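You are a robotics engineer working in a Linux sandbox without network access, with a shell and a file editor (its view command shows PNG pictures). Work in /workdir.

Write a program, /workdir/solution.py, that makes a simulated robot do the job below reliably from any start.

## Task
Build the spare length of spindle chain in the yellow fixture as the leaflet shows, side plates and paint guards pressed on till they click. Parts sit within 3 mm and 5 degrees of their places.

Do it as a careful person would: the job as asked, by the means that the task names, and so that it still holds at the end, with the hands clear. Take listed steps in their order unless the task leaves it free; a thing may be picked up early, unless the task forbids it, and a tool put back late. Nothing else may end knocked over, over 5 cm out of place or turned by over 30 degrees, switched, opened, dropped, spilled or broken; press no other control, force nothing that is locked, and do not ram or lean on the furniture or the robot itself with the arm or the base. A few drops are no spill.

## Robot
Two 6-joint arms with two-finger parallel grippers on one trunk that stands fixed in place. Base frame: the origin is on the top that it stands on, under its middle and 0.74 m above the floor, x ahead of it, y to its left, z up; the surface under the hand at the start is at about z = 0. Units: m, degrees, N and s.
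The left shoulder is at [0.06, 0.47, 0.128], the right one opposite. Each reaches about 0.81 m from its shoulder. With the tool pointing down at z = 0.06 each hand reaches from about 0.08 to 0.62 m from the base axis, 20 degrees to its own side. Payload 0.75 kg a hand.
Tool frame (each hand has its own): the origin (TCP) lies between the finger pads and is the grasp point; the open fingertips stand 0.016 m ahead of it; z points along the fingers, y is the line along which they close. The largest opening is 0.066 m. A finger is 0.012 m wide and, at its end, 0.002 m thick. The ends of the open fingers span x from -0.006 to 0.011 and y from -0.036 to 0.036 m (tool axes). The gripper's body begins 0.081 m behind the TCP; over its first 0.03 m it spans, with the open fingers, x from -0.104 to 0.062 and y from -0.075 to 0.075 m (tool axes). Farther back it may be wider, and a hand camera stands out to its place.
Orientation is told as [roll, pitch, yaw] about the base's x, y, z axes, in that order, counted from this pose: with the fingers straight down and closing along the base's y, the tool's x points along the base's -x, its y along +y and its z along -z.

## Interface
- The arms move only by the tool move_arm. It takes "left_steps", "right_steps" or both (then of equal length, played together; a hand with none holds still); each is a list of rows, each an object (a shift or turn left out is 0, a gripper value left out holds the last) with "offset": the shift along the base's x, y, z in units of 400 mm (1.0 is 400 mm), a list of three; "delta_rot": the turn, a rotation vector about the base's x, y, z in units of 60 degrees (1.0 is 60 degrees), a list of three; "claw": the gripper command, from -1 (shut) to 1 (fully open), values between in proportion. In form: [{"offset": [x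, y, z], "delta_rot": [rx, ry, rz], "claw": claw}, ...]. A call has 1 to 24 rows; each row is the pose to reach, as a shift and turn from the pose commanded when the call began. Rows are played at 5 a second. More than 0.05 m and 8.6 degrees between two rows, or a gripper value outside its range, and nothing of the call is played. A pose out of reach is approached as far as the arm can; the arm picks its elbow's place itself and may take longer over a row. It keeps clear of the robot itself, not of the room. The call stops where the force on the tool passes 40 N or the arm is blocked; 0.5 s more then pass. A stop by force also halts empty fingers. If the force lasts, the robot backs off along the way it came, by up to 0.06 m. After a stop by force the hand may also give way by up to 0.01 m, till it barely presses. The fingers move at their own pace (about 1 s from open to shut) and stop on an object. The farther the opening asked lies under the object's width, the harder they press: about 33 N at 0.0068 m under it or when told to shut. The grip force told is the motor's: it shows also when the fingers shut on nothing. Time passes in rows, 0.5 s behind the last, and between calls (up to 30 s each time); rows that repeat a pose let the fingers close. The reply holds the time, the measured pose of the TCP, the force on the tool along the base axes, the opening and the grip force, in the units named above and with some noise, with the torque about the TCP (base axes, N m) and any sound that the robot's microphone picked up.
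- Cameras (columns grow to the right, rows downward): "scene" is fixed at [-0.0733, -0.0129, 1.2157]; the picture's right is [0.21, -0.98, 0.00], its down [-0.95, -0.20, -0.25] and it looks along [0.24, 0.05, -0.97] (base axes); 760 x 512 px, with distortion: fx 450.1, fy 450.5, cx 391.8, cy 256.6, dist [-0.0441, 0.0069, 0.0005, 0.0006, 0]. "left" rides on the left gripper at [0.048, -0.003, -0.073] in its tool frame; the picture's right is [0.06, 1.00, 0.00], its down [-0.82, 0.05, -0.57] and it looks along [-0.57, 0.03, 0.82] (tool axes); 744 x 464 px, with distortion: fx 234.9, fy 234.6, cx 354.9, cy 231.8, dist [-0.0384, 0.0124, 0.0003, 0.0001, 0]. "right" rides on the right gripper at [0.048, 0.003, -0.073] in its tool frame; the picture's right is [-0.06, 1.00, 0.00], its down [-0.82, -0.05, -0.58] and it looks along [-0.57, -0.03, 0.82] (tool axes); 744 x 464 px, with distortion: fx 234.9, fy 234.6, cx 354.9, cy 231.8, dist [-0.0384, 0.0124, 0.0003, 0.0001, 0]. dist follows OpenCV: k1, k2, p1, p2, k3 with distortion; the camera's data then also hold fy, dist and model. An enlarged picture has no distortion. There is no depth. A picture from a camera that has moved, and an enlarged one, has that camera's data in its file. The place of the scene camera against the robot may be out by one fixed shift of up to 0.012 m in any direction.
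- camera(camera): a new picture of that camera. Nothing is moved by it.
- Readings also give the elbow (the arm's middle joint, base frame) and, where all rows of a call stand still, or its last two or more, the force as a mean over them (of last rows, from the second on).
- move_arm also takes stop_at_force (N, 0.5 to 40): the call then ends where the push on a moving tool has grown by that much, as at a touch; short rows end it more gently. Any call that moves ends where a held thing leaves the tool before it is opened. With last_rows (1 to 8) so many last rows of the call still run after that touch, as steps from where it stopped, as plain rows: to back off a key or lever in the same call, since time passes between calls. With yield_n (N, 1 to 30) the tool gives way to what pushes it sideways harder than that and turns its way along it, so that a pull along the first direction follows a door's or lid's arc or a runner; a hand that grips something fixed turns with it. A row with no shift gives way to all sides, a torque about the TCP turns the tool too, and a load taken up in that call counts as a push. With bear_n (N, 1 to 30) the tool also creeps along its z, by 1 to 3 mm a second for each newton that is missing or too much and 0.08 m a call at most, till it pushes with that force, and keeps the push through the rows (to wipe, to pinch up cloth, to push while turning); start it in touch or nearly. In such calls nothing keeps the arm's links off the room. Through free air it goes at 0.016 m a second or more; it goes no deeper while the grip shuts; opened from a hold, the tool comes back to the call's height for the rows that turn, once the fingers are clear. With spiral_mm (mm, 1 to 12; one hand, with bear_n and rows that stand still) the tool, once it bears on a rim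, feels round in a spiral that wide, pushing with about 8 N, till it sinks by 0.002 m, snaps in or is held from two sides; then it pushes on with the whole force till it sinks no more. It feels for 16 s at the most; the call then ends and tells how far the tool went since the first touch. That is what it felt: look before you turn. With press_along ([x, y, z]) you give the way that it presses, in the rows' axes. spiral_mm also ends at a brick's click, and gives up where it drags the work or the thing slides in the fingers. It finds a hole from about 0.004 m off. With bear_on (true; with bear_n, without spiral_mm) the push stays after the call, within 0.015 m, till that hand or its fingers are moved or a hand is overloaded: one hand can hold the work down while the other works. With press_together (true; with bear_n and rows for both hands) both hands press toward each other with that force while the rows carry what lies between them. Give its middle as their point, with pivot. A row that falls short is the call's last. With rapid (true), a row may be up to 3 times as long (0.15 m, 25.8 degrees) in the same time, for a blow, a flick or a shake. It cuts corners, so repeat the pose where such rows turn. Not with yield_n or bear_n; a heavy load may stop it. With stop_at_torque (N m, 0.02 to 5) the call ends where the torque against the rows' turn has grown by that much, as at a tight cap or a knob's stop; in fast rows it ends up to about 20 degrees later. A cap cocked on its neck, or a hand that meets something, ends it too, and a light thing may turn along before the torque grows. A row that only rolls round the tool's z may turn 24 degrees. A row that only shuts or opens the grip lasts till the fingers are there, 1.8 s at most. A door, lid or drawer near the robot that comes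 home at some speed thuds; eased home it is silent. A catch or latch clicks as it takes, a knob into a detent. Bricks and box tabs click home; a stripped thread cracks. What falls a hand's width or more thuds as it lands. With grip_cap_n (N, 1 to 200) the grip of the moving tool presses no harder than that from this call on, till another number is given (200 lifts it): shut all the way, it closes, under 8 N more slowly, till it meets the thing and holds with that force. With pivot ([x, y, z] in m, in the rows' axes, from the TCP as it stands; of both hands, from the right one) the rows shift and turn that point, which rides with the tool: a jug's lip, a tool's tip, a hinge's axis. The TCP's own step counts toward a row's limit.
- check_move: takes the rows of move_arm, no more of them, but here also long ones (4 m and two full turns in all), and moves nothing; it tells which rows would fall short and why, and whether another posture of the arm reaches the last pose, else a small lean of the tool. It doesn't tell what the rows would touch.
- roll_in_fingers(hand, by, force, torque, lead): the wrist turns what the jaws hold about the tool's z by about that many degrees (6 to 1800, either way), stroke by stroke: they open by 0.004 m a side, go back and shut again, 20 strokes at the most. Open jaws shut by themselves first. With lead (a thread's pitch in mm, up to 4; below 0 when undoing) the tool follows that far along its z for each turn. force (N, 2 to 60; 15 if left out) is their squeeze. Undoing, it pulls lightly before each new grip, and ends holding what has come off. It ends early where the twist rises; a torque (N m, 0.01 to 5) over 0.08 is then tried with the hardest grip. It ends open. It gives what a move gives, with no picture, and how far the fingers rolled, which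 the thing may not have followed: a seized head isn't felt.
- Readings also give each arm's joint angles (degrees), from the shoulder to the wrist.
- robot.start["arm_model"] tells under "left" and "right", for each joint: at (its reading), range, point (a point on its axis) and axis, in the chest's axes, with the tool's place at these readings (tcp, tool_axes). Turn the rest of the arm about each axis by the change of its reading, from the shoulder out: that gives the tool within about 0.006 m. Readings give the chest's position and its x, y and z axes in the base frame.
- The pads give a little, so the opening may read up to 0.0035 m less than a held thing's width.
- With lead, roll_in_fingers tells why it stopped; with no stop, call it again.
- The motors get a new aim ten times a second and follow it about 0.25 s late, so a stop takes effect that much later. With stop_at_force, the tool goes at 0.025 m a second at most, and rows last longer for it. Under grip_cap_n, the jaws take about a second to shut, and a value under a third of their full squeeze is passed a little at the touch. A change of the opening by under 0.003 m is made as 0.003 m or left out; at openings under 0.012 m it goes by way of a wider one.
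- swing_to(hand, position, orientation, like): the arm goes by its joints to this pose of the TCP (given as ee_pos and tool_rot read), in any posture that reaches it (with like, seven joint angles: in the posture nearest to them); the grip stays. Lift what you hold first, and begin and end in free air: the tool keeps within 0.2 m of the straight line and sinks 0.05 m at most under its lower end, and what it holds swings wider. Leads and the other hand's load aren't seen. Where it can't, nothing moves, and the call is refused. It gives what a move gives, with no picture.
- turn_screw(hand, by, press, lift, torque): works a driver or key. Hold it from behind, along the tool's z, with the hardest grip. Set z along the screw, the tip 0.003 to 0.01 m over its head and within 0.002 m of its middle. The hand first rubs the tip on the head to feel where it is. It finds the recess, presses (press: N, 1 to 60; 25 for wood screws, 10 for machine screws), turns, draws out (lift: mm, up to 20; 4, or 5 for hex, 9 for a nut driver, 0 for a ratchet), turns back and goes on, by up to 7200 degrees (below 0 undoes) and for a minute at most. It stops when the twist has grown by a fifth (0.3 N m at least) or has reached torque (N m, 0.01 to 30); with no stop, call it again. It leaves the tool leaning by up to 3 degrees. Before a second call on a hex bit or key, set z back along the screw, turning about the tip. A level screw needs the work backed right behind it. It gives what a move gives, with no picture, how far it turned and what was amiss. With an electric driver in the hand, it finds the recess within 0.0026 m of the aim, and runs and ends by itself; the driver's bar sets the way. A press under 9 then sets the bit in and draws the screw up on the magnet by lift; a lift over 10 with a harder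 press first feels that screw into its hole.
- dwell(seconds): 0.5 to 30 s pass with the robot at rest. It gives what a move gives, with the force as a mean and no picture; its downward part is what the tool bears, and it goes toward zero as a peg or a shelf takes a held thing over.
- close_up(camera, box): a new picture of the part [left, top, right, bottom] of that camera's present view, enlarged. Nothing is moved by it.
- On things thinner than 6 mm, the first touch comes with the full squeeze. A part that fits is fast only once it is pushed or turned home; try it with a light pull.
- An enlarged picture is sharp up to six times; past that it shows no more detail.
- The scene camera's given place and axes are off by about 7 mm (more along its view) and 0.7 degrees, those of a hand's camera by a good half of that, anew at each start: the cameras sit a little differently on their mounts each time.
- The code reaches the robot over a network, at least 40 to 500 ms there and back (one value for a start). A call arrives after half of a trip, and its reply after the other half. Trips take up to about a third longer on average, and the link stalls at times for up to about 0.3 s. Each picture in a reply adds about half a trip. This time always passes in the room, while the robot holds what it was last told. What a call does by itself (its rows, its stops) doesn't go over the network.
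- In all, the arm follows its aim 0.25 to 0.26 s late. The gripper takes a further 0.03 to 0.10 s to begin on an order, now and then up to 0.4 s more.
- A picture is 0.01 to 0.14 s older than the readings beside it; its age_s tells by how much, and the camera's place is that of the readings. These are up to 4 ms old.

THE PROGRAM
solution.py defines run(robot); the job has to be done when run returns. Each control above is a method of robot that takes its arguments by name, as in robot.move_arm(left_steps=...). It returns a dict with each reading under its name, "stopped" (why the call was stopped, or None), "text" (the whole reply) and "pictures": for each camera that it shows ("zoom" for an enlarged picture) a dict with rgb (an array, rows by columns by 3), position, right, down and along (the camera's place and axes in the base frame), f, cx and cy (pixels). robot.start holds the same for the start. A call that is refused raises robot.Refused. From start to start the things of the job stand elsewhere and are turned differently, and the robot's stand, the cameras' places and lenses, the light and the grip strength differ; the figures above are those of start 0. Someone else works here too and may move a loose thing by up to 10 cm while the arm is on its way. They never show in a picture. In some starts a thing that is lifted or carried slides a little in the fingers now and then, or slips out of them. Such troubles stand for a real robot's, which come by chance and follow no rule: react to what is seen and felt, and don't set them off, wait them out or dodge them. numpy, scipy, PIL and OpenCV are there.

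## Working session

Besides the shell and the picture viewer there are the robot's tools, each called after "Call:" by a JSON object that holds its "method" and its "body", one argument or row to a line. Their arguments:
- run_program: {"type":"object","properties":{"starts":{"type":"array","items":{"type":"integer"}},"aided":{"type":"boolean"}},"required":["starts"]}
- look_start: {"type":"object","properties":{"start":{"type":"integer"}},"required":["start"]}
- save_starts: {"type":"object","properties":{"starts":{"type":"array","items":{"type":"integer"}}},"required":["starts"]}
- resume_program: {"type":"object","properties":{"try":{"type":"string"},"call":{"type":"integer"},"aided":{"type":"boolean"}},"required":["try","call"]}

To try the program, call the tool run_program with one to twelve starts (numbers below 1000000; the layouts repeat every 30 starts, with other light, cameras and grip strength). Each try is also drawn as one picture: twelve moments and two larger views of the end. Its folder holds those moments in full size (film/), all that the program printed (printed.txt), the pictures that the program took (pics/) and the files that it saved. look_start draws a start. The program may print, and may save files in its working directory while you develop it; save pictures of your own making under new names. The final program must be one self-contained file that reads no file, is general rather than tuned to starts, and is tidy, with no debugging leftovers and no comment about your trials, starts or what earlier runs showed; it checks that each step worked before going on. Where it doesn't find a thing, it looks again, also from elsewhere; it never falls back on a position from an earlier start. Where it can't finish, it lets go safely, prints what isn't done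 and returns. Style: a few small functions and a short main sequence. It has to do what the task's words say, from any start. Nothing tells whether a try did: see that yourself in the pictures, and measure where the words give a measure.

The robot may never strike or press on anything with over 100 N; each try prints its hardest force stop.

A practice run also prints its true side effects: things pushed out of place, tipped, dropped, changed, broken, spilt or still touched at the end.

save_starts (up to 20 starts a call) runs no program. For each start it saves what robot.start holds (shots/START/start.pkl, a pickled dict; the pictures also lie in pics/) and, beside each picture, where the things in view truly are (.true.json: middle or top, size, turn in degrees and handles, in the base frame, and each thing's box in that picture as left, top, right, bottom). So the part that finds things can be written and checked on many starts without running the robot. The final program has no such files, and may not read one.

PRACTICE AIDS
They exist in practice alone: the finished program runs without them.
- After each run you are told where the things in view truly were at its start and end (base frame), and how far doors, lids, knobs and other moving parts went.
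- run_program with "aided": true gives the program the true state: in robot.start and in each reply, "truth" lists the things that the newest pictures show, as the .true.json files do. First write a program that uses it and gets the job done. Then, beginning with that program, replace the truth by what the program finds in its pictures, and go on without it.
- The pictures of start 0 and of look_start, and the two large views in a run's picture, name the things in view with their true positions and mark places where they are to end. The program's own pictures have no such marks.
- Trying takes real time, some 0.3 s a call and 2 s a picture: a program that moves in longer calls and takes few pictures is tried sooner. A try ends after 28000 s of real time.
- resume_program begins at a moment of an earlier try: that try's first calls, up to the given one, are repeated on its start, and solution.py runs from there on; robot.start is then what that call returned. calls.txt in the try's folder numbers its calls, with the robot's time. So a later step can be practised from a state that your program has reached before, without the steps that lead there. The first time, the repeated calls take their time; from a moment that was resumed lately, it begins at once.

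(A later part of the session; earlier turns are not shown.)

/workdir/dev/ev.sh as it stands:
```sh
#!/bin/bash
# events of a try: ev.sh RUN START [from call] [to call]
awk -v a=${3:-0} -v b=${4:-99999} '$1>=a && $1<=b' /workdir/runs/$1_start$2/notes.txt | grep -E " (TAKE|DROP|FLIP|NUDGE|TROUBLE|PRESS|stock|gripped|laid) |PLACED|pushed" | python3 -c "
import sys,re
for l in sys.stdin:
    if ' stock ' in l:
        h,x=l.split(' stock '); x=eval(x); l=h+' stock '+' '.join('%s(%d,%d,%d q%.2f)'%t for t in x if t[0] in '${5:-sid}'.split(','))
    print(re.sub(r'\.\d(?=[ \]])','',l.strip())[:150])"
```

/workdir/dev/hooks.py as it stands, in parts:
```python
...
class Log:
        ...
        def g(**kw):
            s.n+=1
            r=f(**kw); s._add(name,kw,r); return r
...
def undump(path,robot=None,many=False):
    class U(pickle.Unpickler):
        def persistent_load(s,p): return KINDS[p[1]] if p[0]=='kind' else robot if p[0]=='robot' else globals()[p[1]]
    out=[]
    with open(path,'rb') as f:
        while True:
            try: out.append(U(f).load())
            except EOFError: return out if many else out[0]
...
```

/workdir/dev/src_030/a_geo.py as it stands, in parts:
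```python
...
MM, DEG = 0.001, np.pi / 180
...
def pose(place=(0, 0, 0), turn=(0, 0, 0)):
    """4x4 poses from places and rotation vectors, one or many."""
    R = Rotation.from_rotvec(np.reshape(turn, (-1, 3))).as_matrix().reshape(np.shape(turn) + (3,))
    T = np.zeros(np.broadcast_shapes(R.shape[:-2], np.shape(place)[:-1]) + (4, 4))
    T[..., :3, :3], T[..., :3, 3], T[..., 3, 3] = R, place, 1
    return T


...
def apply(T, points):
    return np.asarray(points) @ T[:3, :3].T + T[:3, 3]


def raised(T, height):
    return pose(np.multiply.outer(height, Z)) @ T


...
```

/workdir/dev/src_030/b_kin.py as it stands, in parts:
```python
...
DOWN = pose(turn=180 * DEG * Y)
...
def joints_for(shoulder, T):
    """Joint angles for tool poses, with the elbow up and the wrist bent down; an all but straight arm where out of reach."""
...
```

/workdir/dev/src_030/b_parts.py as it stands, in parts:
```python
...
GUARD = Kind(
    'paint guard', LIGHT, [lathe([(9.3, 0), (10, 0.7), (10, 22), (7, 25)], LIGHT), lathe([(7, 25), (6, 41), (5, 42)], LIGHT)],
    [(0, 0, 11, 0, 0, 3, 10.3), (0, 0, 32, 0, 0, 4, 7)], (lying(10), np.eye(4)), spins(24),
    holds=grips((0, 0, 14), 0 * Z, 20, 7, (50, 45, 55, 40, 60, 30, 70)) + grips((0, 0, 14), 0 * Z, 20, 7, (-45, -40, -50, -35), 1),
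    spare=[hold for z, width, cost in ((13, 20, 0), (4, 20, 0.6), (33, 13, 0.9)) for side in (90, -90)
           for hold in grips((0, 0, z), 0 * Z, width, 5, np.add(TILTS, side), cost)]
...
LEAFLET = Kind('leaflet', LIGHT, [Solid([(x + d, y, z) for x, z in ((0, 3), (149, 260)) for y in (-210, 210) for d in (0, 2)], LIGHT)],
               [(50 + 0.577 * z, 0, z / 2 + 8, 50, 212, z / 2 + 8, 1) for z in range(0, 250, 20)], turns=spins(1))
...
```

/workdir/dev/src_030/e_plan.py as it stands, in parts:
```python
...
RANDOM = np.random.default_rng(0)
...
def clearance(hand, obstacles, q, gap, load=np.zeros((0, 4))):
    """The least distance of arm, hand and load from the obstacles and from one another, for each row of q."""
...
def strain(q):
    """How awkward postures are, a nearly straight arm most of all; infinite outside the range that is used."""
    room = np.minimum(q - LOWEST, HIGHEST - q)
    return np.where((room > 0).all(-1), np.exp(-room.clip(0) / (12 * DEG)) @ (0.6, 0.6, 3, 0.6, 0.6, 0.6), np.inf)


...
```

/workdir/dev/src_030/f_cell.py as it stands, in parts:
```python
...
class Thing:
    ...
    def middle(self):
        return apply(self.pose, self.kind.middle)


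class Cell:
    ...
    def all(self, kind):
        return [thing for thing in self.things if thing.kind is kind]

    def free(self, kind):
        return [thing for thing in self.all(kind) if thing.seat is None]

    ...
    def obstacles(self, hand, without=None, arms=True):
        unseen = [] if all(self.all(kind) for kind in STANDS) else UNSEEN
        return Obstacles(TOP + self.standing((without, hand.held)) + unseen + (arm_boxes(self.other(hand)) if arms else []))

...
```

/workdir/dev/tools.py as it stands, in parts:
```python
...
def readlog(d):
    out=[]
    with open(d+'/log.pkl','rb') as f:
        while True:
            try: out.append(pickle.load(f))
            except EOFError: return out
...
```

Call:
{"method": "run_program", "body": {
  "starts": [151,152,156,157,160,163,164,165,166,167,168,169],
  "aided": true
}}

```text
start 151: the program ran to its end; ended at 1185 s after 674 calls; force stops 0; side effects: none; picture: runs/030_start151/film.png
truly, at the start (base frame, m): pin link middle [0.17, 0.048, 0.023], turned 111.0 degrees; pin link middle [0.318, 0.362, 0.023], turned -31.0 degrees; pin link middle [0.234, 0.355, 0.023], turned -151.0 degrees; roller link middle [0.346, 0.277, 0.009], turned -34.0 degrees; roller link middle [0.142, 0.147, 0.009], turned -113.0 degrees; roller link middle [0.335, 0.434, 0.009], turned 89.0 degrees; roller link middle [0.38, 0.372, 0.009], turned 62.0 degrees; black spindle middle [0.388, 0.148, 0.077], turned 88.0 degrees; silver spindle middle [0.381, -0.052, 0.089], turned 88.0 degrees; black spindle middle [0.386, 0.098, 0.077], turned 88.0 degrees; black spindle middle [0.384, 0.048, 0.077], turned 88.0 degrees; silver spindle middle [0.379, -0.102, 0.089], turned 88.0 degrees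; black spindle middle [0.382, -0.002, 0.077], turned 88.0 degrees; side plate middle [0.181, -0.128, 0.022], turned -82.0 degrees; side plate middle [0.227, -0.122, 0.022], turned -82.0 degrees; side plate middle [0.272, -0.115, 0.022], turned -82.0 degrees
truly, at the end (base frame, m): pin link middle [0.258, 0.09, 0.035], turned 90.0 degrees; pin link middle [0.258, 0.161, 0.035], turned -89.0 degrees; pin link middle [0.258, 0.02, 0.035], turned 90.0 degrees; roller link middle [0.258, 0.125, 0.024], turned -90.0 degrees; roller link middle [0.258, 0.055, 0.024], turned -90.0 degrees; roller link middle [0.258, -0.015, 0.024], turned 89.0 degrees; roller link middle [0.258, 0.195, 0.024], turned -90.0 degrees; black spindle middle [0.257, 0.178, 0.103], turned 49.0 degrees; silver spindle middle [0.258, 0.143, 0.115], turned -3.0 degrees; black spindle middle [0.258, 0.072, 0.103], turned 87.0 degrees; black spindle middle [0.259, 0.107, 0.103], turned 170.0 degrees; silver spindle middle [0.258, 0.038, 0.115], turned 76.0 degrees; black spindle middle [0.258, 0.003, 0.103], turned 82.0 degrees; side plate middle [0.258, 0.02, 0.035], turned -90.0 degrees; side plate middle [0.258, 0.09, 0.035], turned -90.0 degrees; side plate middle [0.258, 0.161, 0.035], turned -88.0 degrees
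Trying again: the left arm stopped: stopped in row 6 (left hand): the held thing left the tool; the commanded pose is now the measured one
The chain is built.

start 152: the program ran to its end; ended at 1107 s after 637 calls; force stops 0; side effects: none; picture: runs/030_start152/film.png
truly, at the start (base frame, m): pin link middle [0.337, 0.09, 0.023], turned 31.0 degrees; pin link middle [0.289, 0.205, 0.023], turned -126.0 degrees; pin link middle [0.125, 0.056, 0.023], turned -54.0 degrees; roller link middle [0.399, 0.117, 0.009], turned 95.0 degrees; roller link middle [0.141, -0.015, 0.009], turned -147.0 degrees; roller link middle [0.268, 0.331, 0.009], turned 131.0 degrees; black spindle middle [0.436, -0.015, 0.077], turned 81.0 degrees; silver spindle middle [0.403, -0.213, 0.089], turned 81.0 degrees; black spindle middle [0.428, -0.065, 0.077], turned 81.0 degrees; black spindle middle [0.42, -0.114, 0.077], turned 81.0 degrees; silver spindle middle [0.395, -0.262, 0.089], turned 81.0 degrees; black spindle middle [0.411, -0.163, 0.077], turned 81.0 degrees; side plate middle [0.182, -0.222, 0.022], turned -97.0 degrees; side plate middle [0.228, -0.227, 0.022], turned -97.0 degrees; side plate middle [0.273, -0.233, 0.022], turned -97.0 degrees; paint guard middle [0.386, 0.227, 0.01], turned -2.0 degrees
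truly, at the end (base frame, m): pin link middle [0.259, -0.08, 0.035], turned 90.0 degrees; pin link middle [0.258, -0.01, 0.035], turned 90.0 degrees; pin link middle [0.258, 0.06, 0.035], turned -90.0 degrees; roller link middle [0.258, 0.096, 0.024], turned 90.0 degrees; roller link middle [0.258, -0.115, 0.024], turned -91.0 degrees; roller link middle [0.258, 0.025, 0.024], turned 89.0 degrees; roller link middle [0.259, -0.045, 0.024], turned 90.0 degrees; black spindle middle [0.258, 0.077, 0.103], turned 28.0 degrees; silver spindle middle [0.259, 0.042, 0.115], turned 144.0 degrees; black spindle middle [0.258, -0.028, 0.103], turned 56.0 degrees; black spindle middle [0.259, 0.007, 0.103], turned 93.0 degrees; silver spindle middle [0.259, -0.062, 0.115], turned 29.0 degrees; black spindle middle [0.259, -0.097, 0.103], turned 165.0 degrees; side plate middle [0.258, 0.06, 0.035], turned 91.0 degrees; side plate middle [0.258, -0.01, 0.035], turned -90.0 degrees; side plate middle [0.259, -0.08, 0.035], turned -90.0 degrees
The chain is built.

start 156: the program ran to its end; ended at 2679 s after 1180 calls; force stops 0; side effects: none; picture: runs/030_start156/film.png
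truly, at the start (base frame, m): pin link middle [0.2, 0.157, 0.023], turned -50.0 degrees; pin link middle [0.369, 0.059, 0.023], turned -161.0 degrees; pin link middle [0.136, 0.215, 0.023], turned -108.0 degrees; roller link middle [0.331, 0.153, 0.009], turned 44.0 degrees; roller link middle [0.33, 0.291, 0.009], turned 57.0 degrees; roller link middle [0.33, 0.43, 0.009], turned 152.0 degrees; roller link middle [0.197, 0.367, 0.009], turned 11.0 degrees; black spindle middle [0.446, 0.11, 0.077], turned 89.0 degrees; silver spindle middle [0.444, -0.09, 0.089], turned 89.0 degrees; black spindle middle [0.445, 0.06, 0.077], turned 89.0 degrees; black spindle middle [0.445, 0.01, 0.077], turned 89.0 degrees; silver spindle middle [0.443, -0.14, 0.089], turned 89.0 degrees; black spindle middle [0.444, -0.04, 0.077], turned 89.0 degrees; side plate middle [0.285, -0.154, 0.022], turned -88.0 degrees; side plate middle [0.331, -0.152, 0.022], turned -88.0 degrees; side plate middle [0.377, -0.15, 0.022], turned -88.0 degrees
truly, at the end (base frame, m): pin link middle [0.257, 0.16, 0.035], turned 90.0 degrees; pin link middle [0.258, 0.02, 0.035], turned -92.0 degrees; pin link middle [0.258, 0.09, 0.035], turned -89.0 degrees; roller link middle [0.257, 0.125, 0.024], turned 91.0 degrees; roller link middle [0.258, 0.055, 0.024], turned 91.0 degrees; roller link middle [0.258, 0.195, 0.024], turned 89.0 degrees; roller link middle [0.258, -0.015, 0.024], turned 90.0 degrees; black spindle middle [0.257, 0.177, 0.103], turned 0.0 degrees; silver spindle middle [0.257, 0.142, 0.115], turned -13.0 degrees; black spindle middle [0.259, 0.073, 0.103], turned 117.0 degrees; black spindle middle [0.258, 0.108, 0.103], turned 137.0 degrees; silver spindle middle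 [0.258, 0.038, 0.115], turned 163.0 degrees; black spindle middle [0.258, 0.003, 0.103], turned 88.0 degrees; side plate middle [0.258, 0.02, 0.035], turned -92.0 degrees; side plate middle [0.258, 0.09, 0.035], turned 90.0 degrees; side plate middle [0.257, 0.16, 0.035], turned 90.0 degrees
Trying again: the right arm stopped: stopped in row 15 (right hand): the held thing left the tool; the commanded pose is now the measured one
Trying again: the right arm stopped: stopped in row 8 (right hand): the held thing left the tool; the commanded pose is now the measured one
Trying again: no hand can bring a paint guard to its place
Trying again: no hand can bring a paint guard to its place
Trying again: no hand can bring a paint guard to its place
Trying again: no hand can bring a paint guard to its place
Trying again: no hand can bring a paint guard to its place
Trying again: no hand can bring a paint guard to its place
Trying again: no hand can bring a paint guard to its place
Trying again: no hand can bring a paint guard to its place
Trying again: no hand can bring a paint guard to its place
Trying again: no hand can bring a paint guard to its place
Trying again: no hand can bring a paint guard to its place
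Trying again: no hand can bring a paint guard to its place
Trying again: no hand can bring a paint guard to its place
Not done: 1 x paint guard

start 157: the program ran to its end; ended at 1183 s after 659 calls; force stops 0; side effects: none; picture: runs/030_start157/film.png
truly, at the start (base frame, m): pin link middle [0.319, 0.041, 0.023], turned 73.0 degrees; pin link middle [0.132, 0.093, 0.023], turned -167.0 degrees; roller link middle [0.414, 0.133, 0.009], turned -105.0 degrees; roller link middle [0.452, -0.162, 0.009], turned -160.0 degrees; roller link middle [0.433, 0.22, 0.009], turned -96.0 degrees; roller link middle [0.427, 0.06, 0.009], turned -28.0 degrees; black spindle middle [0.379, -0.029, 0.077], turned 91.0 degrees; silver spindle middle [0.382, -0.229, 0.089], turned 91.0 degrees; black spindle middle [0.38, -0.079, 0.077], turned 91.0 degrees; black spindle middle [0.381, -0.129, 0.077], turned 91.0 degrees; silver spindle middle [0.383, -0.279, 0.089], turned 91.0 degrees; black spindle middle [0.382, -0.179, 0.077], turned 91.0 degrees; side plate middle [0.219, -0.215, 0.022], turned -121.0 degrees; side plate middle [0.258, -0.238, 0.022], turned -121.0 degrees; side plate middle [0.298, -0.262, 0.022], turned -121.0 degrees; paint guard middle [0.212, 0.201, 0.01], turned -170.0 degrees
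truly, at the end (base frame, m): pin link middle [0.258, -0.08, 0.035], turned 89.0 degrees; pin link middle [0.258, -0.009, 0.035], turned 88.0 degrees; pin link middle [0.258, 0.06, 0.035], turned -91.0 degrees; roller link middle [0.258, -0.045, 0.024], turned 90.0 degrees; roller link middle [0.258, -0.115, 0.024], turned -90.0 degrees; roller link middle [0.258, 0.095, 0.024], turned -89.0 degrees; roller link middle [0.258, 0.025, 0.024], turned -89.0 degrees; black spindle middle [0.259, 0.078, 0.103], turned 26.0 degrees; silver spindle middle [0.258, 0.043, 0.115], turned 44.0 degrees; black spindle middle [0.257, -0.027, 0.103], turned -3.0 degrees; black spindle middle [0.258, 0.008, 0.103], turned 133.0 degrees; silver spindle middle [0.258, -0.062, 0.115], turned 44.0 degrees; black spindle middle [0.257, -0.097, 0.103], turned 101.0 degrees; side plate middle [0.258, -0.08, 0.035], turned -91.0 degrees; side plate middle [0.258, -0.009, 0.035], turned -92.0 degrees; side plate middle [0.258, 0.06, 0.035], turned -91.0 degrees
Trying again: the left arm stopped: stopped in row 6 (left hand): the held thing left the tool; the commanded pose is now the measured one
Trying again: the right arm stopped: stopped in row 6 (right hand): the held thing left the tool; the commanded pose is now the measured one
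The chain is built.

start 160: the program ran to its end; ended at 1154 s after 661 calls; force stops 0; side effects: none; picture: runs/030_start160/film.png
truly, at the start (base frame, m): pin link middle [0.157, -0.107, 0.023], turned 10.0 degrees; pin link middle [0.325, 0.192, 0.023], turned -128.0 degrees; pin link middle [0.014, 0.127, 0.023], turned 131.0 degrees; roller link middle [0.117, 0.118, 0.009], turned 26.0 degrees; roller link middle [0.391, 0.154, 0.009], turned -138.0 degrees; roller link middle [0.092, 0.053, 0.009], turned -20.0 degrees; roller link middle [0.338, -0.085, 0.009], turned 147.0 degrees; black spindle middle [0.415, 0.017, 0.077], turned 93.0 degrees; silver spindle middle [0.426, -0.183, 0.089], turned 93.0 degrees; black spindle middle [0.417, -0.033, 0.077], turned 93.0 degrees; black spindle middle [0.42, -0.083, 0.077], turned 93.0 degrees; silver spindle middle [0.429, -0.233, 0.089], turned 93.0 degrees; black spindle middle [0.423, -0.133, 0.077], turned 93.0 degrees; side plate middle [0.255, -0.255, 0.022], turned -94.0 degrees; side plate middle [0.301, -0.258, 0.022], turned -94.0 degrees; side plate middle [0.346, -0.262, 0.022], turned -94.0 degrees
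truly, at the end (base frame, m): pin link middle [0.258, -0.08, 0.035], turned -90.0 degrees; pin link middle [0.258, 0.061, 0.035], turned -89.0 degrees; pin link middle [0.258, -0.01, 0.035], turned -89.0 degrees; roller link middle [0.258, -0.045, 0.024], turned -90.0 degrees; roller link middle [0.258, 0.096, 0.024], turned 90.0 degrees; roller link middle [0.258, 0.026, 0.024], turned -90.0 degrees; roller link middle [0.259, -0.115, 0.024], turned 90.0 degrees; black spindle middle [0.257, 0.078, 0.103], turned 28.0 degrees; silver spindle middle [0.258, 0.043, 0.115], turned 56.0 degrees; black spindle middle [0.258, -0.027, 0.103], turned 45.0 degrees; black spindle middle [0.258, 0.008, 0.103], turned 85.0 degrees; silver spindle middle [0.258, -0.062, 0.115], turned 75.0 degrees; black spindle middle [0.259, -0.098, 0.103], turned 154.0 degrees; side plate middle [0.258, -0.01, 0.035], turned -90.0 degrees; side plate middle [0.258, -0.08, 0.035], turned -90.0 degrees; side plate middle [0.258, 0.061, 0.035], turned -89.0 degrees
Trying again: a paint guard is not where it was
The chain is built.

start 163: the program ran to its end; ended at 1202 s after 605 calls; force stops 0; side effects: none; picture: runs/030_start163/film.png
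truly, at the start (base frame, m): pin link middle [0.161, -0.08, 0.023], turned -98.0 degrees; pin link middle [0.173, 0.307, 0.023], turned 118.0 degrees; pin link middle [0.389, 0.101, 0.023], turned -171.0 degrees; roller link middle [0.432, 0.053, 0.009], turned 33.0 degrees; roller link middle [0.357, -0.014, 0.009], turned 113.0 degrees; roller link middle [0.165, 0.168, 0.009], turned -148.0 degrees; roller link middle [0.324, 0.187, 0.009], turned -167.0 degrees; silver spindle middle [0.434, -0.223, 0.089], turned 90.0 degrees; black spindle middle [0.435, -0.073, 0.077], turned 90.0 degrees; black spindle middle [0.435, -0.123, 0.077], turned 90.0 degrees; silver spindle middle [0.434, -0.273, 0.089], turned 90.0 degrees; black spindle middle [0.434, -0.173, 0.077], turned 90.0 degrees; side plate middle [0.249, -0.247, 0.022], turned -93.0 degrees; side plate middle [0.295, -0.249, 0.022], turned -93.0 degrees; side plate middle [0.341, -0.252, 0.022], turned -93.0 degrees; paint guard middle [0.155, 0.01, 0.01], turned 38.0 degrees
truly, at the end (base frame, m): pin link middle [0.259, -0.08, 0.035], turned -90.0 degrees; pin link middle [0.258, -0.01, 0.035], turned -90.0 degrees; pin link middle [0.258, 0.06, 0.035], turned 89.0 degrees; roller link middle [0.258, -0.116, 0.024], turned 89.0 degrees; roller link middle [0.259, -0.045, 0.024], turned 90.0 degrees; roller link middle [0.258, 0.026, 0.024], turned -89.0 degrees; roller link middle [0.258, 0.096, 0.024], turned 91.0 degrees; black spindle middle [0.258, 0.078, 0.103], turned 31.0 degrees; silver spindle middle [0.257, 0.043, 0.115], turned 64.0 degrees; black spindle middle [0.259, -0.028, 0.103], turned 59.0 degrees; black spindle middle [0.259, 0.008, 0.103], turned 104.0 degrees; silver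 spindle middle [0.259, -0.063, 0.115], turned 45.0 degrees; black spindle middle [0.259, -0.098, 0.103], turned 136.0 degrees; side plate middle [0.258, 0.06, 0.035], turned 89.0 degrees; side plate middle [0.258, -0.01, 0.035], turned -90.0 degrees; side plate middle [0.259, -0.08, 0.035], turned -91.0 degrees
The chain is built.

start 164: the program ran to its end; ended at 1379 s after 674 calls; force stops 0; side effects: none; picture: runs/030_start164/film.png
truly, at the start (base frame, m): pin link middle [0.399, 0.132, 0.023], turned -37.0 degrees; pin link middle [0.053, 0.133, 0.023], turned 132.0 degrees; pin link middle [0.389, 0.273, 0.023], turned -170.0 degrees; roller link middle [0.127, 0.262, 0.009], turned -4.0 degrees; roller link middle [0.194, -0.139, 0.009], turned -67.0 degrees; roller link middle [0.38, 0.015, 0.009], turned 83.0 degrees; roller link middle [0.171, 0.112, 0.009], turned -90.0 degrees; black spindle middle [0.433, 0.062, 0.077], turned 92.0 degrees; silver spindle middle [0.438, -0.137, 0.089], turned 92.0 degrees; black spindle middle [0.434, 0.013, 0.077], turned 92.0 degrees; black spindle middle [0.435, -0.037, 0.077], turned 92.0 degrees; silver spindle middle [0.44, -0.187, 0.089], turned 92.0 degrees; black spindle middle [0.437, -0.087, 0.077], turned 92.0 degrees; side plate middle [0.218, -0.276, 0.022], turned -69.0 degrees; side plate middle [0.261, -0.26, 0.022], turned -69.0 degrees; side plate middle [0.304, -0.244, 0.022], turned -69.0 degrees
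truly, at the end (base frame, m): pin link middle [0.258, -0.08, 0.035], turned 90.0 degrees; pin link middle [0.258, -0.009, 0.035], turned -90.0 degrees; pin link middle [0.258, 0.06, 0.035], turned -90.0 degrees; roller link middle [0.258, 0.025, 0.024], turned 90.0 degrees; roller link middle [0.258, -0.115, 0.024], turned -89.0 degrees; roller link middle [0.258, -0.045, 0.024], turned 88.0 degrees; roller link middle [0.258, 0.095, 0.024], turned -90.0 degrees; black spindle middle [0.257, 0.078, 0.103], turned 4.0 degrees; silver spindle middle [0.258, 0.042, 0.115], turned 143.0 degrees; black spindle middle [0.258, -0.027, 0.103], turned 39.0 degrees; black spindle middle [0.259, 0.008, 0.103], turned 80.0 degrees; silver spindle middle [0.257, -0.062, 0.115], turned 95.0 degrees; black spindle middle [0.257, -0.098, 0.103], turned 153.0 degrees; side plate middle [0.258, -0.08, 0.035], turned 90.0 degrees; side plate middle [0.258, -0.009, 0.035], turned -90.0 degrees; side plate middle [0.258, 0.06, 0.035], turned 90.0 degrees
Trying again: the left arm stopped: stopped in row 6 (left hand): the held thing left the tool; the commanded pose is now the measured one
Trying again: the right arm stopped: stopped in row 7 (right hand): the held thing left the tool; the commanded pose is now the measured one
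The chain is built.

start 165: the program ran to its end; ended at 1156 s after 598 calls; force stops 0; side effects: none; picture: runs/030_start165/film.png
truly, at the start (base frame, m): pin link middle [0.434, 0.368, 0.023], turned 110.0 degrees; pin link middle [0.353, 0.06, 0.023], turned 89.0 degrees; pin link middle [0.157, 0.016, 0.023], turned 108.0 degrees; roller link middle [0.239, 0.224, 0.009], turned -170.0 degrees; roller link middle [0.151, 0.113, 0.009], turned -58.0 degrees; roller link middle [0.341, 0.207, 0.009], turned 61.0 degrees; roller link middle [0.426, 0.076, 0.009], turned 163.0 degrees; black spindle middle [0.442, 0.007, 0.077], turned 92.0 degrees; silver spindle middle [0.448, -0.193, 0.089], turned 92.0 degrees; black spindle middle [0.444, -0.043, 0.077], turned 92.0 degrees; black spindle middle [0.445, -0.093, 0.077], turned 92.0 degrees; silver spindle middle [0.449, -0.243, 0.089], turned 92.0 degrees; black spindle middle [0.446, -0.143, 0.077], turned 92.0 degrees; side plate middle [0.167, -0.232, 0.022], turned -104.0 degrees; side plate middle [0.211, -0.243, 0.022], turned -104.0 degrees; side plate middle [0.256, -0.254, 0.022], turned -104.0 degrees
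truly, at the end (base frame, m): pin link middle [0.258, 0.06, 0.035], turned 90.0 degrees; pin link middle [0.258, -0.01, 0.035], turned -89.0 degrees; pin link middle [0.258, -0.08, 0.035], turned 90.0 degrees; roller link middle [0.258, -0.045, 0.024], turned -90.0 degrees; roller link middle [0.258, 0.025, 0.024], turned -91.0 degrees; roller link middle [0.259, 0.096, 0.024], turned 90.0 degrees; roller link middle [0.258, -0.115, 0.024], turned 89.0 degrees; black spindle middle [0.258, 0.077, 0.103], turned 28.0 degrees; silver spindle middle [0.258, -0.062, 0.115], turned 149.0 degrees; black spindle middle [0.259, -0.027, 0.103], turned 30.0 degrees; black spindle middle [0.258, 0.008, 0.103], turned 107.0 degrees; silver spindle middle [0.259, 0.042, 0.115], turned 175.0 degrees; black spindle middle [0.259, -0.097, 0.103], turned 144.0 degrees; side plate middle [0.258, 0.06, 0.035], turned 90.0 degrees; side plate middle [0.258, -0.01, 0.035], turned -89.0 degrees; side plate middle [0.258, -0.08, 0.035], turned -90.0 degrees
The chain is built.

start 166: the program ran to its end; ended at 1176 s after 666 calls; force stops 0; side effects: none; picture: runs/030_start166/film.png
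truly, at the start (base frame, m): pin link middle [0.3, 0.168, 0.023], turned 166.0 degrees; pin link middle [0.133, -0.056, 0.023], turned 167.0 degrees; pin link middle [0.061, 0.113, 0.023], turned -174.0 degrees; roller link middle [0.127, 0.014, 0.009], turned 157.0 degrees; roller link middle [0.212, 0.155, 0.009], turned 64.0 degrees; roller link middle [0.35, 0.098, 0.009], turned -132.0 degrees; roller link middle [0.266, 0.209, 0.009], turned 179.0 degrees; black spindle middle [0.387, -0.024, 0.077], turned 97.0 degrees; silver spindle middle [0.411, -0.222, 0.089], turned 97.0 degrees; black spindle middle [0.393, -0.073, 0.077], turned 97.0 degrees; black spindle middle [0.399, -0.123, 0.077], turned 97.0 degrees; silver spindle middle [0.417, -0.272, 0.089], turned 97.0 degrees; black spindle middle [0.405, -0.173, 0.077], turned 97.0 degrees; side plate middle [0.217, -0.266, 0.022], turned -75.0 degrees; side plate middle [0.262, -0.254, 0.022], turned -75.0 degrees; side plate middle [0.306, -0.242, 0.022], turned -75.0 degrees
truly, at the end (base frame, m): pin link middle [0.258, 0.06, 0.035], turned -92.0 degrees; pin link middle [0.258, -0.08, 0.035], turned 91.0 degrees; pin link middle [0.258, -0.01, 0.035], turned 91.0 degrees; roller link middle [0.258, -0.115, 0.024], turned -90.0 degrees; roller link middle [0.258, 0.025, 0.024], turned 90.0 degrees; roller link middle [0.258, 0.096, 0.024], turned 91.0 degrees; roller link middle [0.258, -0.045, 0.024], turned -91.0 degrees; black spindle middle [0.259, 0.078, 0.103], turned 43.0 degrees; silver spindle middle [0.257, 0.043, 0.115], turned 65.0 degrees; black spindle middle [0.259, -0.027, 0.103], turned 10.0 degrees; black spindle middle [0.258, 0.007, 0.103], turned 94.0 degrees; silver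 spindle middle [0.257, -0.062, 0.115], turned 61.0 degrees; black spindle middle [0.258, -0.098, 0.103], turned 131.0 degrees; side plate middle [0.258, 0.06, 0.035], turned 88.0 degrees; side plate middle [0.258, -0.01, 0.035], turned -90.0 degrees; side plate middle [0.258, -0.08, 0.035], turned -89.0 degrees
The chain is built.

start 167: the program ran to its end; ended at 1046 s after 652 calls; force stops 0; side effects: none; picture: runs/030_start167/film.png
truly, at the start (base frame, m): pin link middle [0.155, 0.172, 0.023], turned -102.0 degrees; pin link middle [0.313, -0.104, 0.023], turned 93.0 degrees; pin link middle [0.177, -0.043, 0.023], turned -174.0 degrees; roller link middle [0.428, 0.243, 0.009], turned -43.0 degrees; roller link middle [0.154, -0.139, 0.009], turned 177.0 degrees; roller link middle [0.334, 0.334, 0.009], turned -49.0 degrees; roller link middle [0.14, 0.108, 0.009], turned -40.0 degrees; black spindle middle [0.398, 0.119, 0.077], turned 97.0 degrees; silver spindle middle [0.422, -0.08, 0.089], turned 97.0 degrees; black spindle middle [0.404, 0.069, 0.077], turned 97.0 degrees; black spindle middle [0.41, 0.019, 0.077], turned 97.0 degrees; silver spindle middle [0.428, -0.13, 0.089], turned 97.0 degrees; black spindle middle [0.416, -0.03, 0.077], turned 97.0 degrees; side plate middle [0.103, -0.225, 0.022], turned -85.0 degrees; side plate middle [0.149, -0.221, 0.022], turned -85.0 degrees; side plate middle [0.194, -0.216, 0.022], turned -85.0 degrees
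truly, at the end (base frame, m): pin link middle [0.258, 0.06, 0.035], turned -90.0 degrees; pin link middle [0.258, -0.01, 0.035], turned 90.0 degrees; pin link middle [0.258, -0.08, 0.035], turned 90.0 degrees; roller link middle [0.258, 0.096, 0.024], turned -91.0 degrees; roller link middle [0.258, -0.116, 0.024], turned -90.0 degrees; roller link middle [0.258, -0.046, 0.024], turned 90.0 degrees; roller link middle [0.257, 0.025, 0.024], turned -90.0 degrees; black spindle middle [0.257, 0.078, 0.103], turned 64.0 degrees; silver spindle middle [0.258, 0.043, 0.115], turned 90.0 degrees; black spindle middle [0.258, -0.028, 0.103], turned 86.0 degrees; black spindle middle [0.257, 0.007, 0.103], turned 143.0 degrees; silver spindle middle [0.257, -0.063, 0.115], turned 104.0 degrees; black spindle middle [0.258, -0.098, 0.103], turned 172.0 degrees; side plate middle [0.258, -0.01, 0.035], turned -90.0 degrees; side plate middle [0.258, 0.06, 0.035], turned 90.0 degrees; side plate middle [0.258, -0.08, 0.035], turned -90.0 degrees
The chain is built.

start 168: the program ran to its end; ended at 1482 s after 788 calls; force stops 0; side effects: none; picture: runs/030_start168/film.png
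truly, at the start (base frame, m): pin link middle [0.248, 0.25, 0.023], turned -134.0 degrees; pin link middle [0.164, -0.033, 0.023], turned 22.0 degrees; pin link middle [0.194, 0.296, 0.023], turned 96.0 degrees; roller link middle [0.441, 0.362, 0.009], turned 158.0 degrees; roller link middle [0.164, 0.056, 0.009], turned -133.0 degrees; roller link middle [0.308, 0.218, 0.009], turned -118.0 degrees; roller link middle [0.166, 0.182, 0.009], turned 155.0 degrees; black spindle middle [0.447, -0.013, 0.077], turned 87.0 degrees; silver spindle middle [0.437, -0.213, 0.089], turned 87.0 degrees; black spindle middle [0.444, -0.063, 0.077], turned 87.0 degrees; black spindle middle [0.442, -0.113, 0.077], turned 87.0 degrees; silver spindle middle [0.435, -0.263, 0.089], turned 87.0 degrees; black spindle middle [0.44, -0.163, 0.077], turned 87.0 degrees; side plate middle [0.18, -0.277, 0.022], turned -89.0 degrees; side plate middle [0.226, -0.276, 0.022], turned -89.0 degrees; side plate middle [0.272, -0.275, 0.022], turned -89.0 degrees
truly, at the end (base frame, m): pin link middle [0.258, -0.01, 0.035], turned -89.0 degrees; pin link middle [0.259, -0.08, 0.035], turned -90.0 degrees; pin link middle [0.258, 0.06, 0.035], turned -90.0 degrees; roller link middle [0.258, -0.115, 0.024], turned 89.0 degrees; roller link middle [0.257, 0.095, 0.024], turned -90.0 degrees; roller link middle [0.258, 0.025, 0.024], turned -90.0 degrees; roller link middle [0.259, -0.045, 0.024], turned -90.0 degrees; black spindle middle [0.257, 0.077, 0.103], turned 20.0 degrees; silver spindle middle [0.258, 0.042, 0.115], turned -141.0 degrees; black spindle middle [0.259, -0.027, 0.103], turned 36.0 degrees; black spindle middle [0.258, 0.008, 0.103], turned 109.0 degrees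; silver spindle middle [0.259, -0.062, 0.115], turned 133.0 degrees; black spindle middle [0.259, -0.097, 0.103], turned 123.0 degrees; side plate middle [0.258, 0.06, 0.035], turned 90.0 degrees; side plate middle [0.258, -0.01, 0.035], turned -89.0 degrees; side plate middle [0.259, -0.08, 0.035], turned -91.0 degrees
Trying again: the left arm stopped: stopped in row 8 (left hand): the held thing left the tool; the commanded pose is now the measured one
Trying again: a roller link is not where it was
Trying again: a silver spindle does not sit in its place
Trying again: the right arm stopped: stopped in row 7 (right hand): the held thing left the tool; the commanded pose is now the measured one
The chain is built.

start 169: the program ran to its end; ended at 1419 s after 707 calls; force stops 0; side effects: none; picture: runs/030_start169/film.png
truly, at the start (base frame, m): pin link middle [0.351, 0.068, 0.023], turned 171.0 degrees; pin link middle [0.31, 0.19, 0.023], turned -155.0 degrees; pin link middle [0.169, -0.05, 0.023], turned -89.0 degrees; roller link middle [0.226, 0.211, 0.009], turned -156.0 degrees; roller link middle [0.374, 0.197, 0.009], turned -100.0 degrees; roller link middle [0.28, 0.321, 0.009], turned -86.0 degrees; roller link middle [0.332, -0.061, 0.009], turned 73.0 degrees; black spindle middle [0.425, -0.039, 0.077], turned 87.0 degrees; silver spindle middle [0.414, -0.239, 0.089], turned 87.0 degrees; black spindle middle [0.422, -0.089, 0.077], turned 87.0 degrees; black spindle middle [0.419, -0.139, 0.077], turned 87.0 degrees; silver spindle middle [0.411, -0.289, 0.089], turned 87.0 degrees; black spindle middle [0.416, -0.189, 0.077], turned 87.0 degrees; side plate middle [0.17, -0.202, 0.022], turned -102.0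 degrees; side plate middle [0.215, -0.211, 0.022], turned -102.0 degrees; side plate middle [0.26, -0.221, 0.022], turned -102.0 degrees
truly, at the end (base frame, m): pin link middle [0.258, -0.009, 0.035], turned 90.0 degrees; pin link middle [0.258, 0.06, 0.035], turned -90.0 degrees; pin link middle [0.258, -0.08, 0.035], turned -91.0 degrees; roller link middle [0.258, 0.025, 0.024], turned 90.0 degrees; roller link middle [0.258, 0.095, 0.024], turned -90.0 degrees; roller link middle [0.259, -0.045, 0.024], turned 90.0 degrees; roller link middle [0.258, -0.115, 0.024], turned -91.0 degrees; black spindle middle [0.258, 0.077, 0.103], turned 16.0 degrees; silver spindle middle [0.259, -0.062, 0.115], turned 160.0 degrees; black spindle middle [0.258, -0.027, 0.103], turned 65.0 degrees; black spindle middle [0.258, 0.009, 0.103], turned 91.0 degrees; silver spindle middle [0.259, 0.042, 0.115], turned -168.0 degrees; black spindle middle [0.258, -0.097, 0.103], turned 116.0 degrees; side plate middle [0.258, 0.06, 0.035], turned 90.0 degrees; side plate middle [0.258, -0.08, 0.035], turned -90.0 degrees; side plate middle [0.258, -0.009, 0.035], turned -89.0 degrees
Trying again: the right arm stopped: stopped in row 5 (right hand): the held thing left the tool; the commanded pose is now the measured one
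The chain is built.
```

```bash
cd /workdir; dev/ev.sh 030 156 560 9999 pai | cut -c1-170 | head -40; python3 - <<'EOF'
import sys; sys.path.insert(0,'/workdir/dev')
import u, numpy as np
for s in (151,152,156,157,160,163,164,165,166,167,168,169):
    L=u.readlog(f'/workdir/runs/030_start{s}'); sn=sum('snap' in str(q.get('heard')) or 'click' in str(q.get('heard')) for _,_,_,q,_ in L)
    G={}
    for _,_,_,q,_ in L[-60:]:
        for t in q.get('truth') or []:
            if t['name']=='paint guard': G[round(t['centre'][1]*50)]=(np.round(np.array(t['centre'])*1000).astype(int).tolist(),t.get('tilt'))
    print(s,'snaps',sn,[g[0][2] for g in G.values()] if s!=156 else list(G.values()))
EOF
```

```text
560 1024s TAKE paint guard right 90 4.60 [551 -42 10] [99 -58 10]
568 1044s gripped 41.50 miss=[-0 0 -0 -0 -0 -0] F=[-2 -2 0]
570 1049s TROUBLE the right arm stopped: stopped in row 8 (right hand): the held thing left the tool; the commanded pose is now the measured one
595 1097s stock pai(565,70,10 q0.89) pai(578,125,9 q0.80)
595 1097s TAKE paint guard right 90 7.70 [565 70 9] [186 -72 10]
602 1137s gripped 41.20 miss=[-1 -2 -0 0 0 0] F=[0 0 0]
608 1150s laid F=[-0 -2 11] off=[-0 1 -0 -0 0 -0]
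610 1154s TAKE paint guard left 4 2.26 [173 -56 10] [256 73 154]
620 1177s gripped 18.30 miss=[0 -0 3 -0 0 0] F=[0 1 4]
636 1206s PLACED paint guard 0.46 off=[-0 0 1 -0 0 0]
636 1206s PRESS paint guard left 1.48 [-63 16 -18 -0 92 -108] [0 2 2 0 0 -0]
652 1231s TROUBLE no hand can bring a paint guard to its place
676 1308s stock pai(578,125,9 q0.91)
676 1308s TROUBLE no hand can bring a paint guard to its place
723 1433s stock pai(578,125,9 q0.91)
723 1433s TROUBLE no hand can bring a paint guard to its place
769 1554s stock pai(577,125,10 q0.93)
769 1554s TROUBLE no hand can bring a paint guard to its place
815 1673s stock pai(577,125,10 q0.91)
815 1673s TROUBLE no hand can bring a paint guard to its place
862 1798s stock pai(577,125,10 q0.86)
862 1798s TROUBLE no hand can bring a paint guard to its place
907 1918s stock pai(577,125,10 q0.91)
907 1918s TROUBLE no hand can bring a paint guard to its place
951 2035s stock pai(577,125,10 q0.90)
951 2035s TROUBLE no hand can bring a paint guard to its place
997 2159s stock pai(577,125,9 q0.86)
997 2159s TROUBLE no hand can bring a paint guard to its place
1043 2283s stock pai(577,126,10 q0.86)
1043 2283s TROUBLE no hand can bring a paint guard to its place
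1087 2401s stock pai(577,125,10 q0.90)
1087 2401s TROUBLE no hand can bring a paint guard to its place
1133 2524s stock pai(578,125,9 q0.89)
1133 2524s TROUBLE no hand can bring a paint guard to its place
1179 2646s stock pai(578,125,9 q0.90)
1179 2646s TROUBLE no hand can bring a paint guard to its place
151 snaps 7 []
152 snaps 7 []
156 snaps 6 []
157 snaps 7 [175]
160 snaps 7 []
163 snaps 7 []
164 snaps 7 []
165 snaps 7 [176]
166 snaps 7 []
167 snaps 7 []
168 snaps 7 []
169 snaps 7 []
```

```bash
cd /workdir && dev/ev.sh 030 156 0 559 pai,rac,lea | grep -E "stock|paint|TROUBLE" | cut -c1-190; ls runs/030_start156/film | tr '\n' ' '; for s in 151 157 164 168 169; do dev/ev.sh 030 $s | grep -B3 "TROUBLE.*left the tool" | grep -E "TAKE|TROUBLE" | cut -c1-80 | sed "s/^/$s /"; done
```

```text
27 49s stock rac(443,-13,5 q0.63) lea(540,376,133 q0.73) pai(552,-41,10 q0.77) pai(151,-153,10 q0.73) pai(539,67,10 q0.69) pai(-17,153,10 q0.66)
444 792s TAKE paint guard right 0 1.84 [150 -152 10] [257 4 154]
454 813s TROUBLE the right arm stopped: stopped in row 15 (right hand): the held thing left the tool; the commanded pose is now the measured one
479 861s stock rac(444,-13,5 q0.76) lea(541,376,134 q0.71) pai(551,-42,10 q0.94) pai(540,66,10 q0.93) pai(-16,154,10 q0.79) pai(157,-128,11 q0.80)
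479 861s TAKE paint guard right 4 1.82 [157 -128 10] [257 4 154]
501 928s PLACED paint guard 0.39 off=[-0 -0 0 -0 -0 -0]
501 928s PRESS paint guard left 3.32 [-66 32 -44 -0 101 -142] [0 3 2 0 0 -0]
518 955s TAKE paint guard left 0 2.05 [-15 153 9] [256 179 154]
549 1008s PLACED paint guard 0.61 off=[-0 -0 3 -0 -1 -0]
549 1008s PRESS paint guard left 1.15 [-56 -1 4 0 86 93] [0 2 2 -0 -0 -0]
00_0s.png 01_80s.png 02_141s.png 03_223s.png 04_345s.png 05_536s.png 06_897s.png 07_1130s.png 08_1412s.png 09_1762s.png 10_2192s.png 11_2679s.png 151 51 131s TAKE pin link left 0 0.95 [322 364 22] [261 164 12]
151 60 149s TROUBLE the left arm stopped: stopped in row 6 (left hand): the held thi
157 118 248s TAKE roller link left 0 0.85 [412 130 9] [258 23 15]
157 126 260s TROUBLE the left arm stopped: stopped in row 6 (left hand): the held th
157 211 438s TAKE roller link right 1 1.02 [107 12 9] [260 -45 15]
157 220 456s TROUBLE the right arm stopped: stopped in row 6 (right hand): the held 
164 160 336s TAKE roller link left 9 3.36 [373 10 9] [251 -48 15]
164 168 353s TROUBLE the left arm stopped: stopped in row 6 (left hand): the held th
164 217 481s TAKE side plate right 0 1.25 [294 -247 21] [252 -83 33]
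164 226 497s TROUBLE the right arm stopped: stopped in row 7 (right hand): the held 
168 53 130s TAKE pin link left 0 0.91 [241 248 22] [250 57 12]
168 74 168s TROUBLE the left arm stopped: stopped in row 8 (left hand): the held thi
168 623 1184s TAKE paint guard right 2 2.08 [149 -124 10] [254 -99 154]
168 633 1201s TROUBLE the right arm stopped: stopped in row 7 (right hand): the held
169 135 288s TAKE roller link right 0 1.25 [327 -58 8] [253 -114 15]
169 145 309s TROUBLE the right arm stopped: stopped in row 5 (right hand): the held 
```

View /workdir/runs/030_start156/film.png

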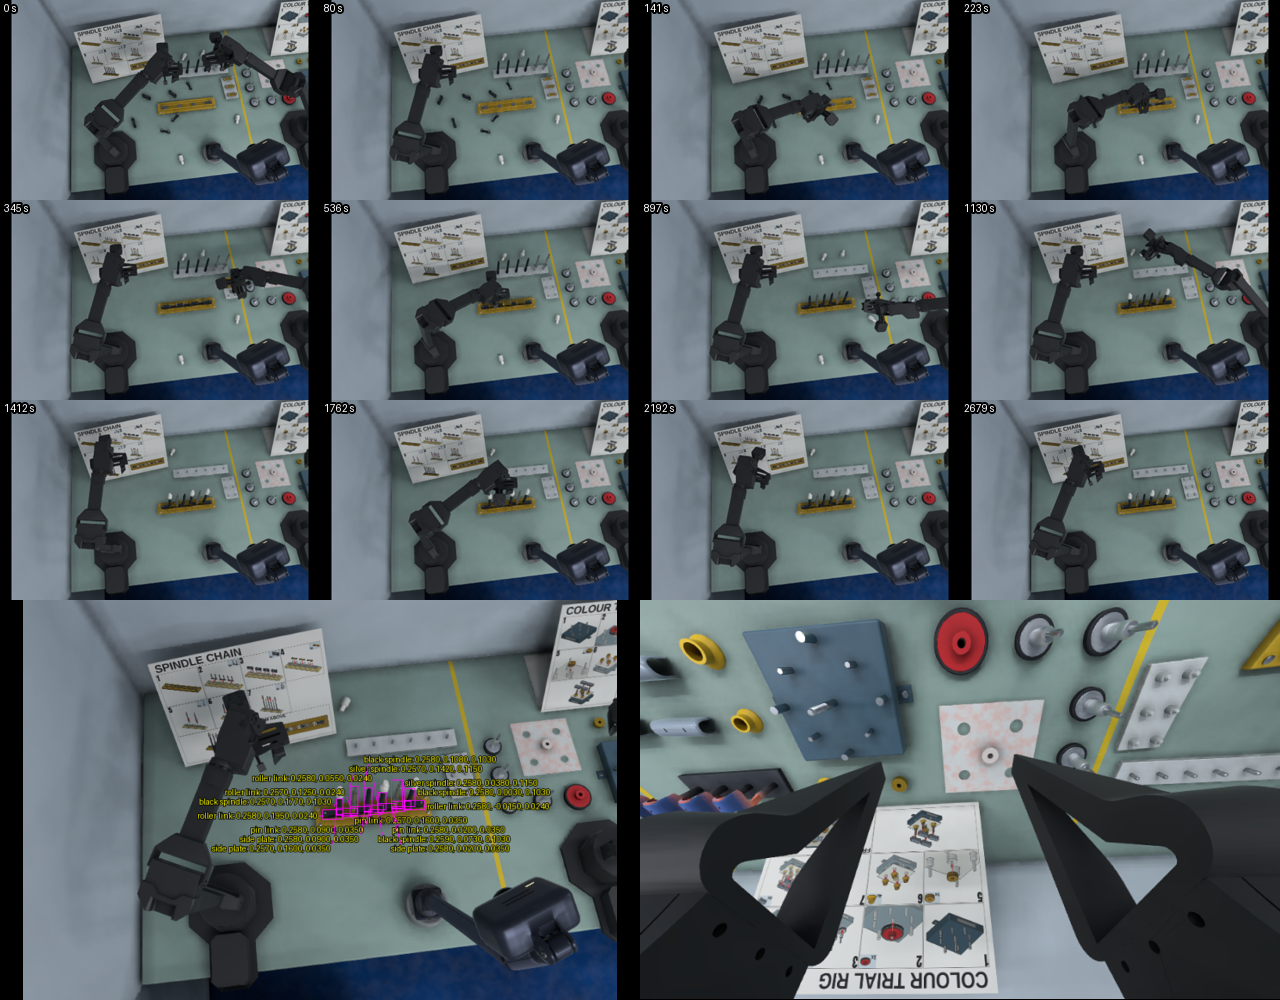

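```bash
cd /workdir && sed -n 12,40p dev/t55.py; cat > dev/t83.py <<'EOF'
"""what limits reaching the far guard"""
import sys; sys.path.insert(0,'/workdir/dev')
from t55 import *
from sol import *
cell,_=undump('/workdir/runs/030_start156/survey676.pkl'); g=cell.free(GUARD)[0]; L=cell.all(LEAFLET)[0]
print(np.round(g.middle()*1000),np.round(g.pose[:3,2],2),'leaflet',np.round(apply(L.pose,[(0,-.21,0),(0,.21,0),(.149,-.21,.26)])*1000))
for hand in cell.hands:
    ob=cell.obstacles(hand,g,arms=False); R=[]
    for k,hold in enumerate(GUARD.holds+GUARD.spare):
        tools=g.pose@GUARD.turns@hold.tool
        for T in tools[(abs(tools[:,2,1])<.5)&(tools[:,2,2]<.1)]:
            q=joints_for(hand.shoulder,raised(T,np.array([0,.012,.03,.045]))); s=strain(q).max()
            if np.isfinite(s): R.append((round(float(clearance(hand,ob,q,hold.opening).min()*1000),1),round(float(s),1),k,round(float(T[2,1]),2),round(float(np.degrees(np.arccos(-T[2,2]))))))
    print(hand.side,len(R),sorted(R)[::-1][:8])
    R=[]
    for _ in range(4000):
        T=pose(g.middle())@pose(turn=RANDOM.uniform(-np.pi,np.pi)*Z)@pose(turn=RANDOM.uniform(0,80)*DEG*Y)@pose(turn=RANDOM.uniform(-np.pi,np.pi)*Z)@DOWN@pose(-12*MM*Z)
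        q=joints_for(hand.shoulder,raised(T,np.array([0,.045]))); s=strain(q).max()
        if np.isfinite(s): R.append((round(float(clearance(hand,ob,q,0).min()*1000),1),round(float(s),1),round(float(np.degrees(np.arccos(-T[2,2])))),np.round(T[:2,2],1).tolist(),np.round(T[:3,1],1).tolist()))
    print('  shut',len(R),sum(r[0]>0 for r in R),sorted(R)[::-1][:4],'min tilt',min([r[2] for r in R if r[0]>0],default=None))
EOF
python3 dev/t83.py 2>&1 | cut -c1-330
```

```text
    r,s,*c=a.split(':'); d=f'/workdir/runs/{r}_start{s}'
    n=int(c[0]) if c else sorted(int(f.split('cell')[-1][:-4]) for f in glob.glob(d+'/cell*.pkl'))[-2]
    cell=M.undump(f'{d}/cell{n}.pkl'); cell.doubt=0.0; return cell
def show(t): return f'{t.kind.name} at {np.round(t.middle()*1000)} z-axis {np.round(t.pose[:3,2],2)} x-axis {np.round(t.pose[:3,0],2)}'
def play(cell,step,verbose=True):
    """follows the plans as if they worked; returns the list of (what,cost)"""
    out=[]
    for k in range(5):
        things=cell.next_parts(step.kind)
        plan=M.best_plan(cell,things,cell.seats(step),step.kind.holds)
        if plan.cost>M.AWKWARD:
            p=min((M.find_detour(cell,cell,t,cell.seats(step),plan.cost-2) for t in things),key=lambda p:p.cost,default=M.Plan())
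            if p.hand:
                out.append(f'detour({p.hand.side[0]},h{(step.kind.holds+step.kind.spare).index(p.hold)},{p.cost:.1f},up{p.goal[2,2]:.0f})'); p.thing.pose=p.goal; continue
        out.append(f'SET({plan.cost:.1f})' if plan.hand else 'FAIL'); break
    return out
if __name__=='__main__':
    for a in sys.argv[1:]:
        cell=cell_of(a); step=next(s for s in M.LEAFLET_STEPS if M.left_to_do(cell,s)); t0=time.time()
        print(a,[show(t) for t in cell.next_parts(step.kind)]); print('   ',*play(cell,step),'%.0fs'%(time.time()-t0))
[578. 125.   9.] [-0.85  0.52  0.  ] leaflet [[492. 157.   4.]
 [442. 574.   0.]
 [638. 177. 265.]]
left 102 [(-17.8, 0.3, 83, 0.26, 42), (-18.3, 0.3, 71, -0.26, 42), (-19.8, 0.6, 85, 0.26, 51), (-20.2, 0.6, 73, -0.26, 51), (-25.3, 0.4, 69, -0.26, 33), (-26.0, 2.9, 77, 0.26, 18), (-26.0, 2.3, 77, 0.0, 10), (-26.0, 1.8, 41, -0.26, 25)]
  shut 980 30 [(5.6, 0.6, 42, [0.6, 0.3], [0.7, 0.3, 0.7]), (5.5, 0.9, 40, [0.6, 0.3], [0.7, 0.3, 0.6]), (4.9, 2.4, 26, [0.4, 0.2], [-0.9, -0.2, -0.4]), (4.7, 3.2, 31, [0.4, 0.3], [0.7, -0.6, 0.2])] min tilt 26
right 0 []
  shut 0 0 [] min tilt None
```

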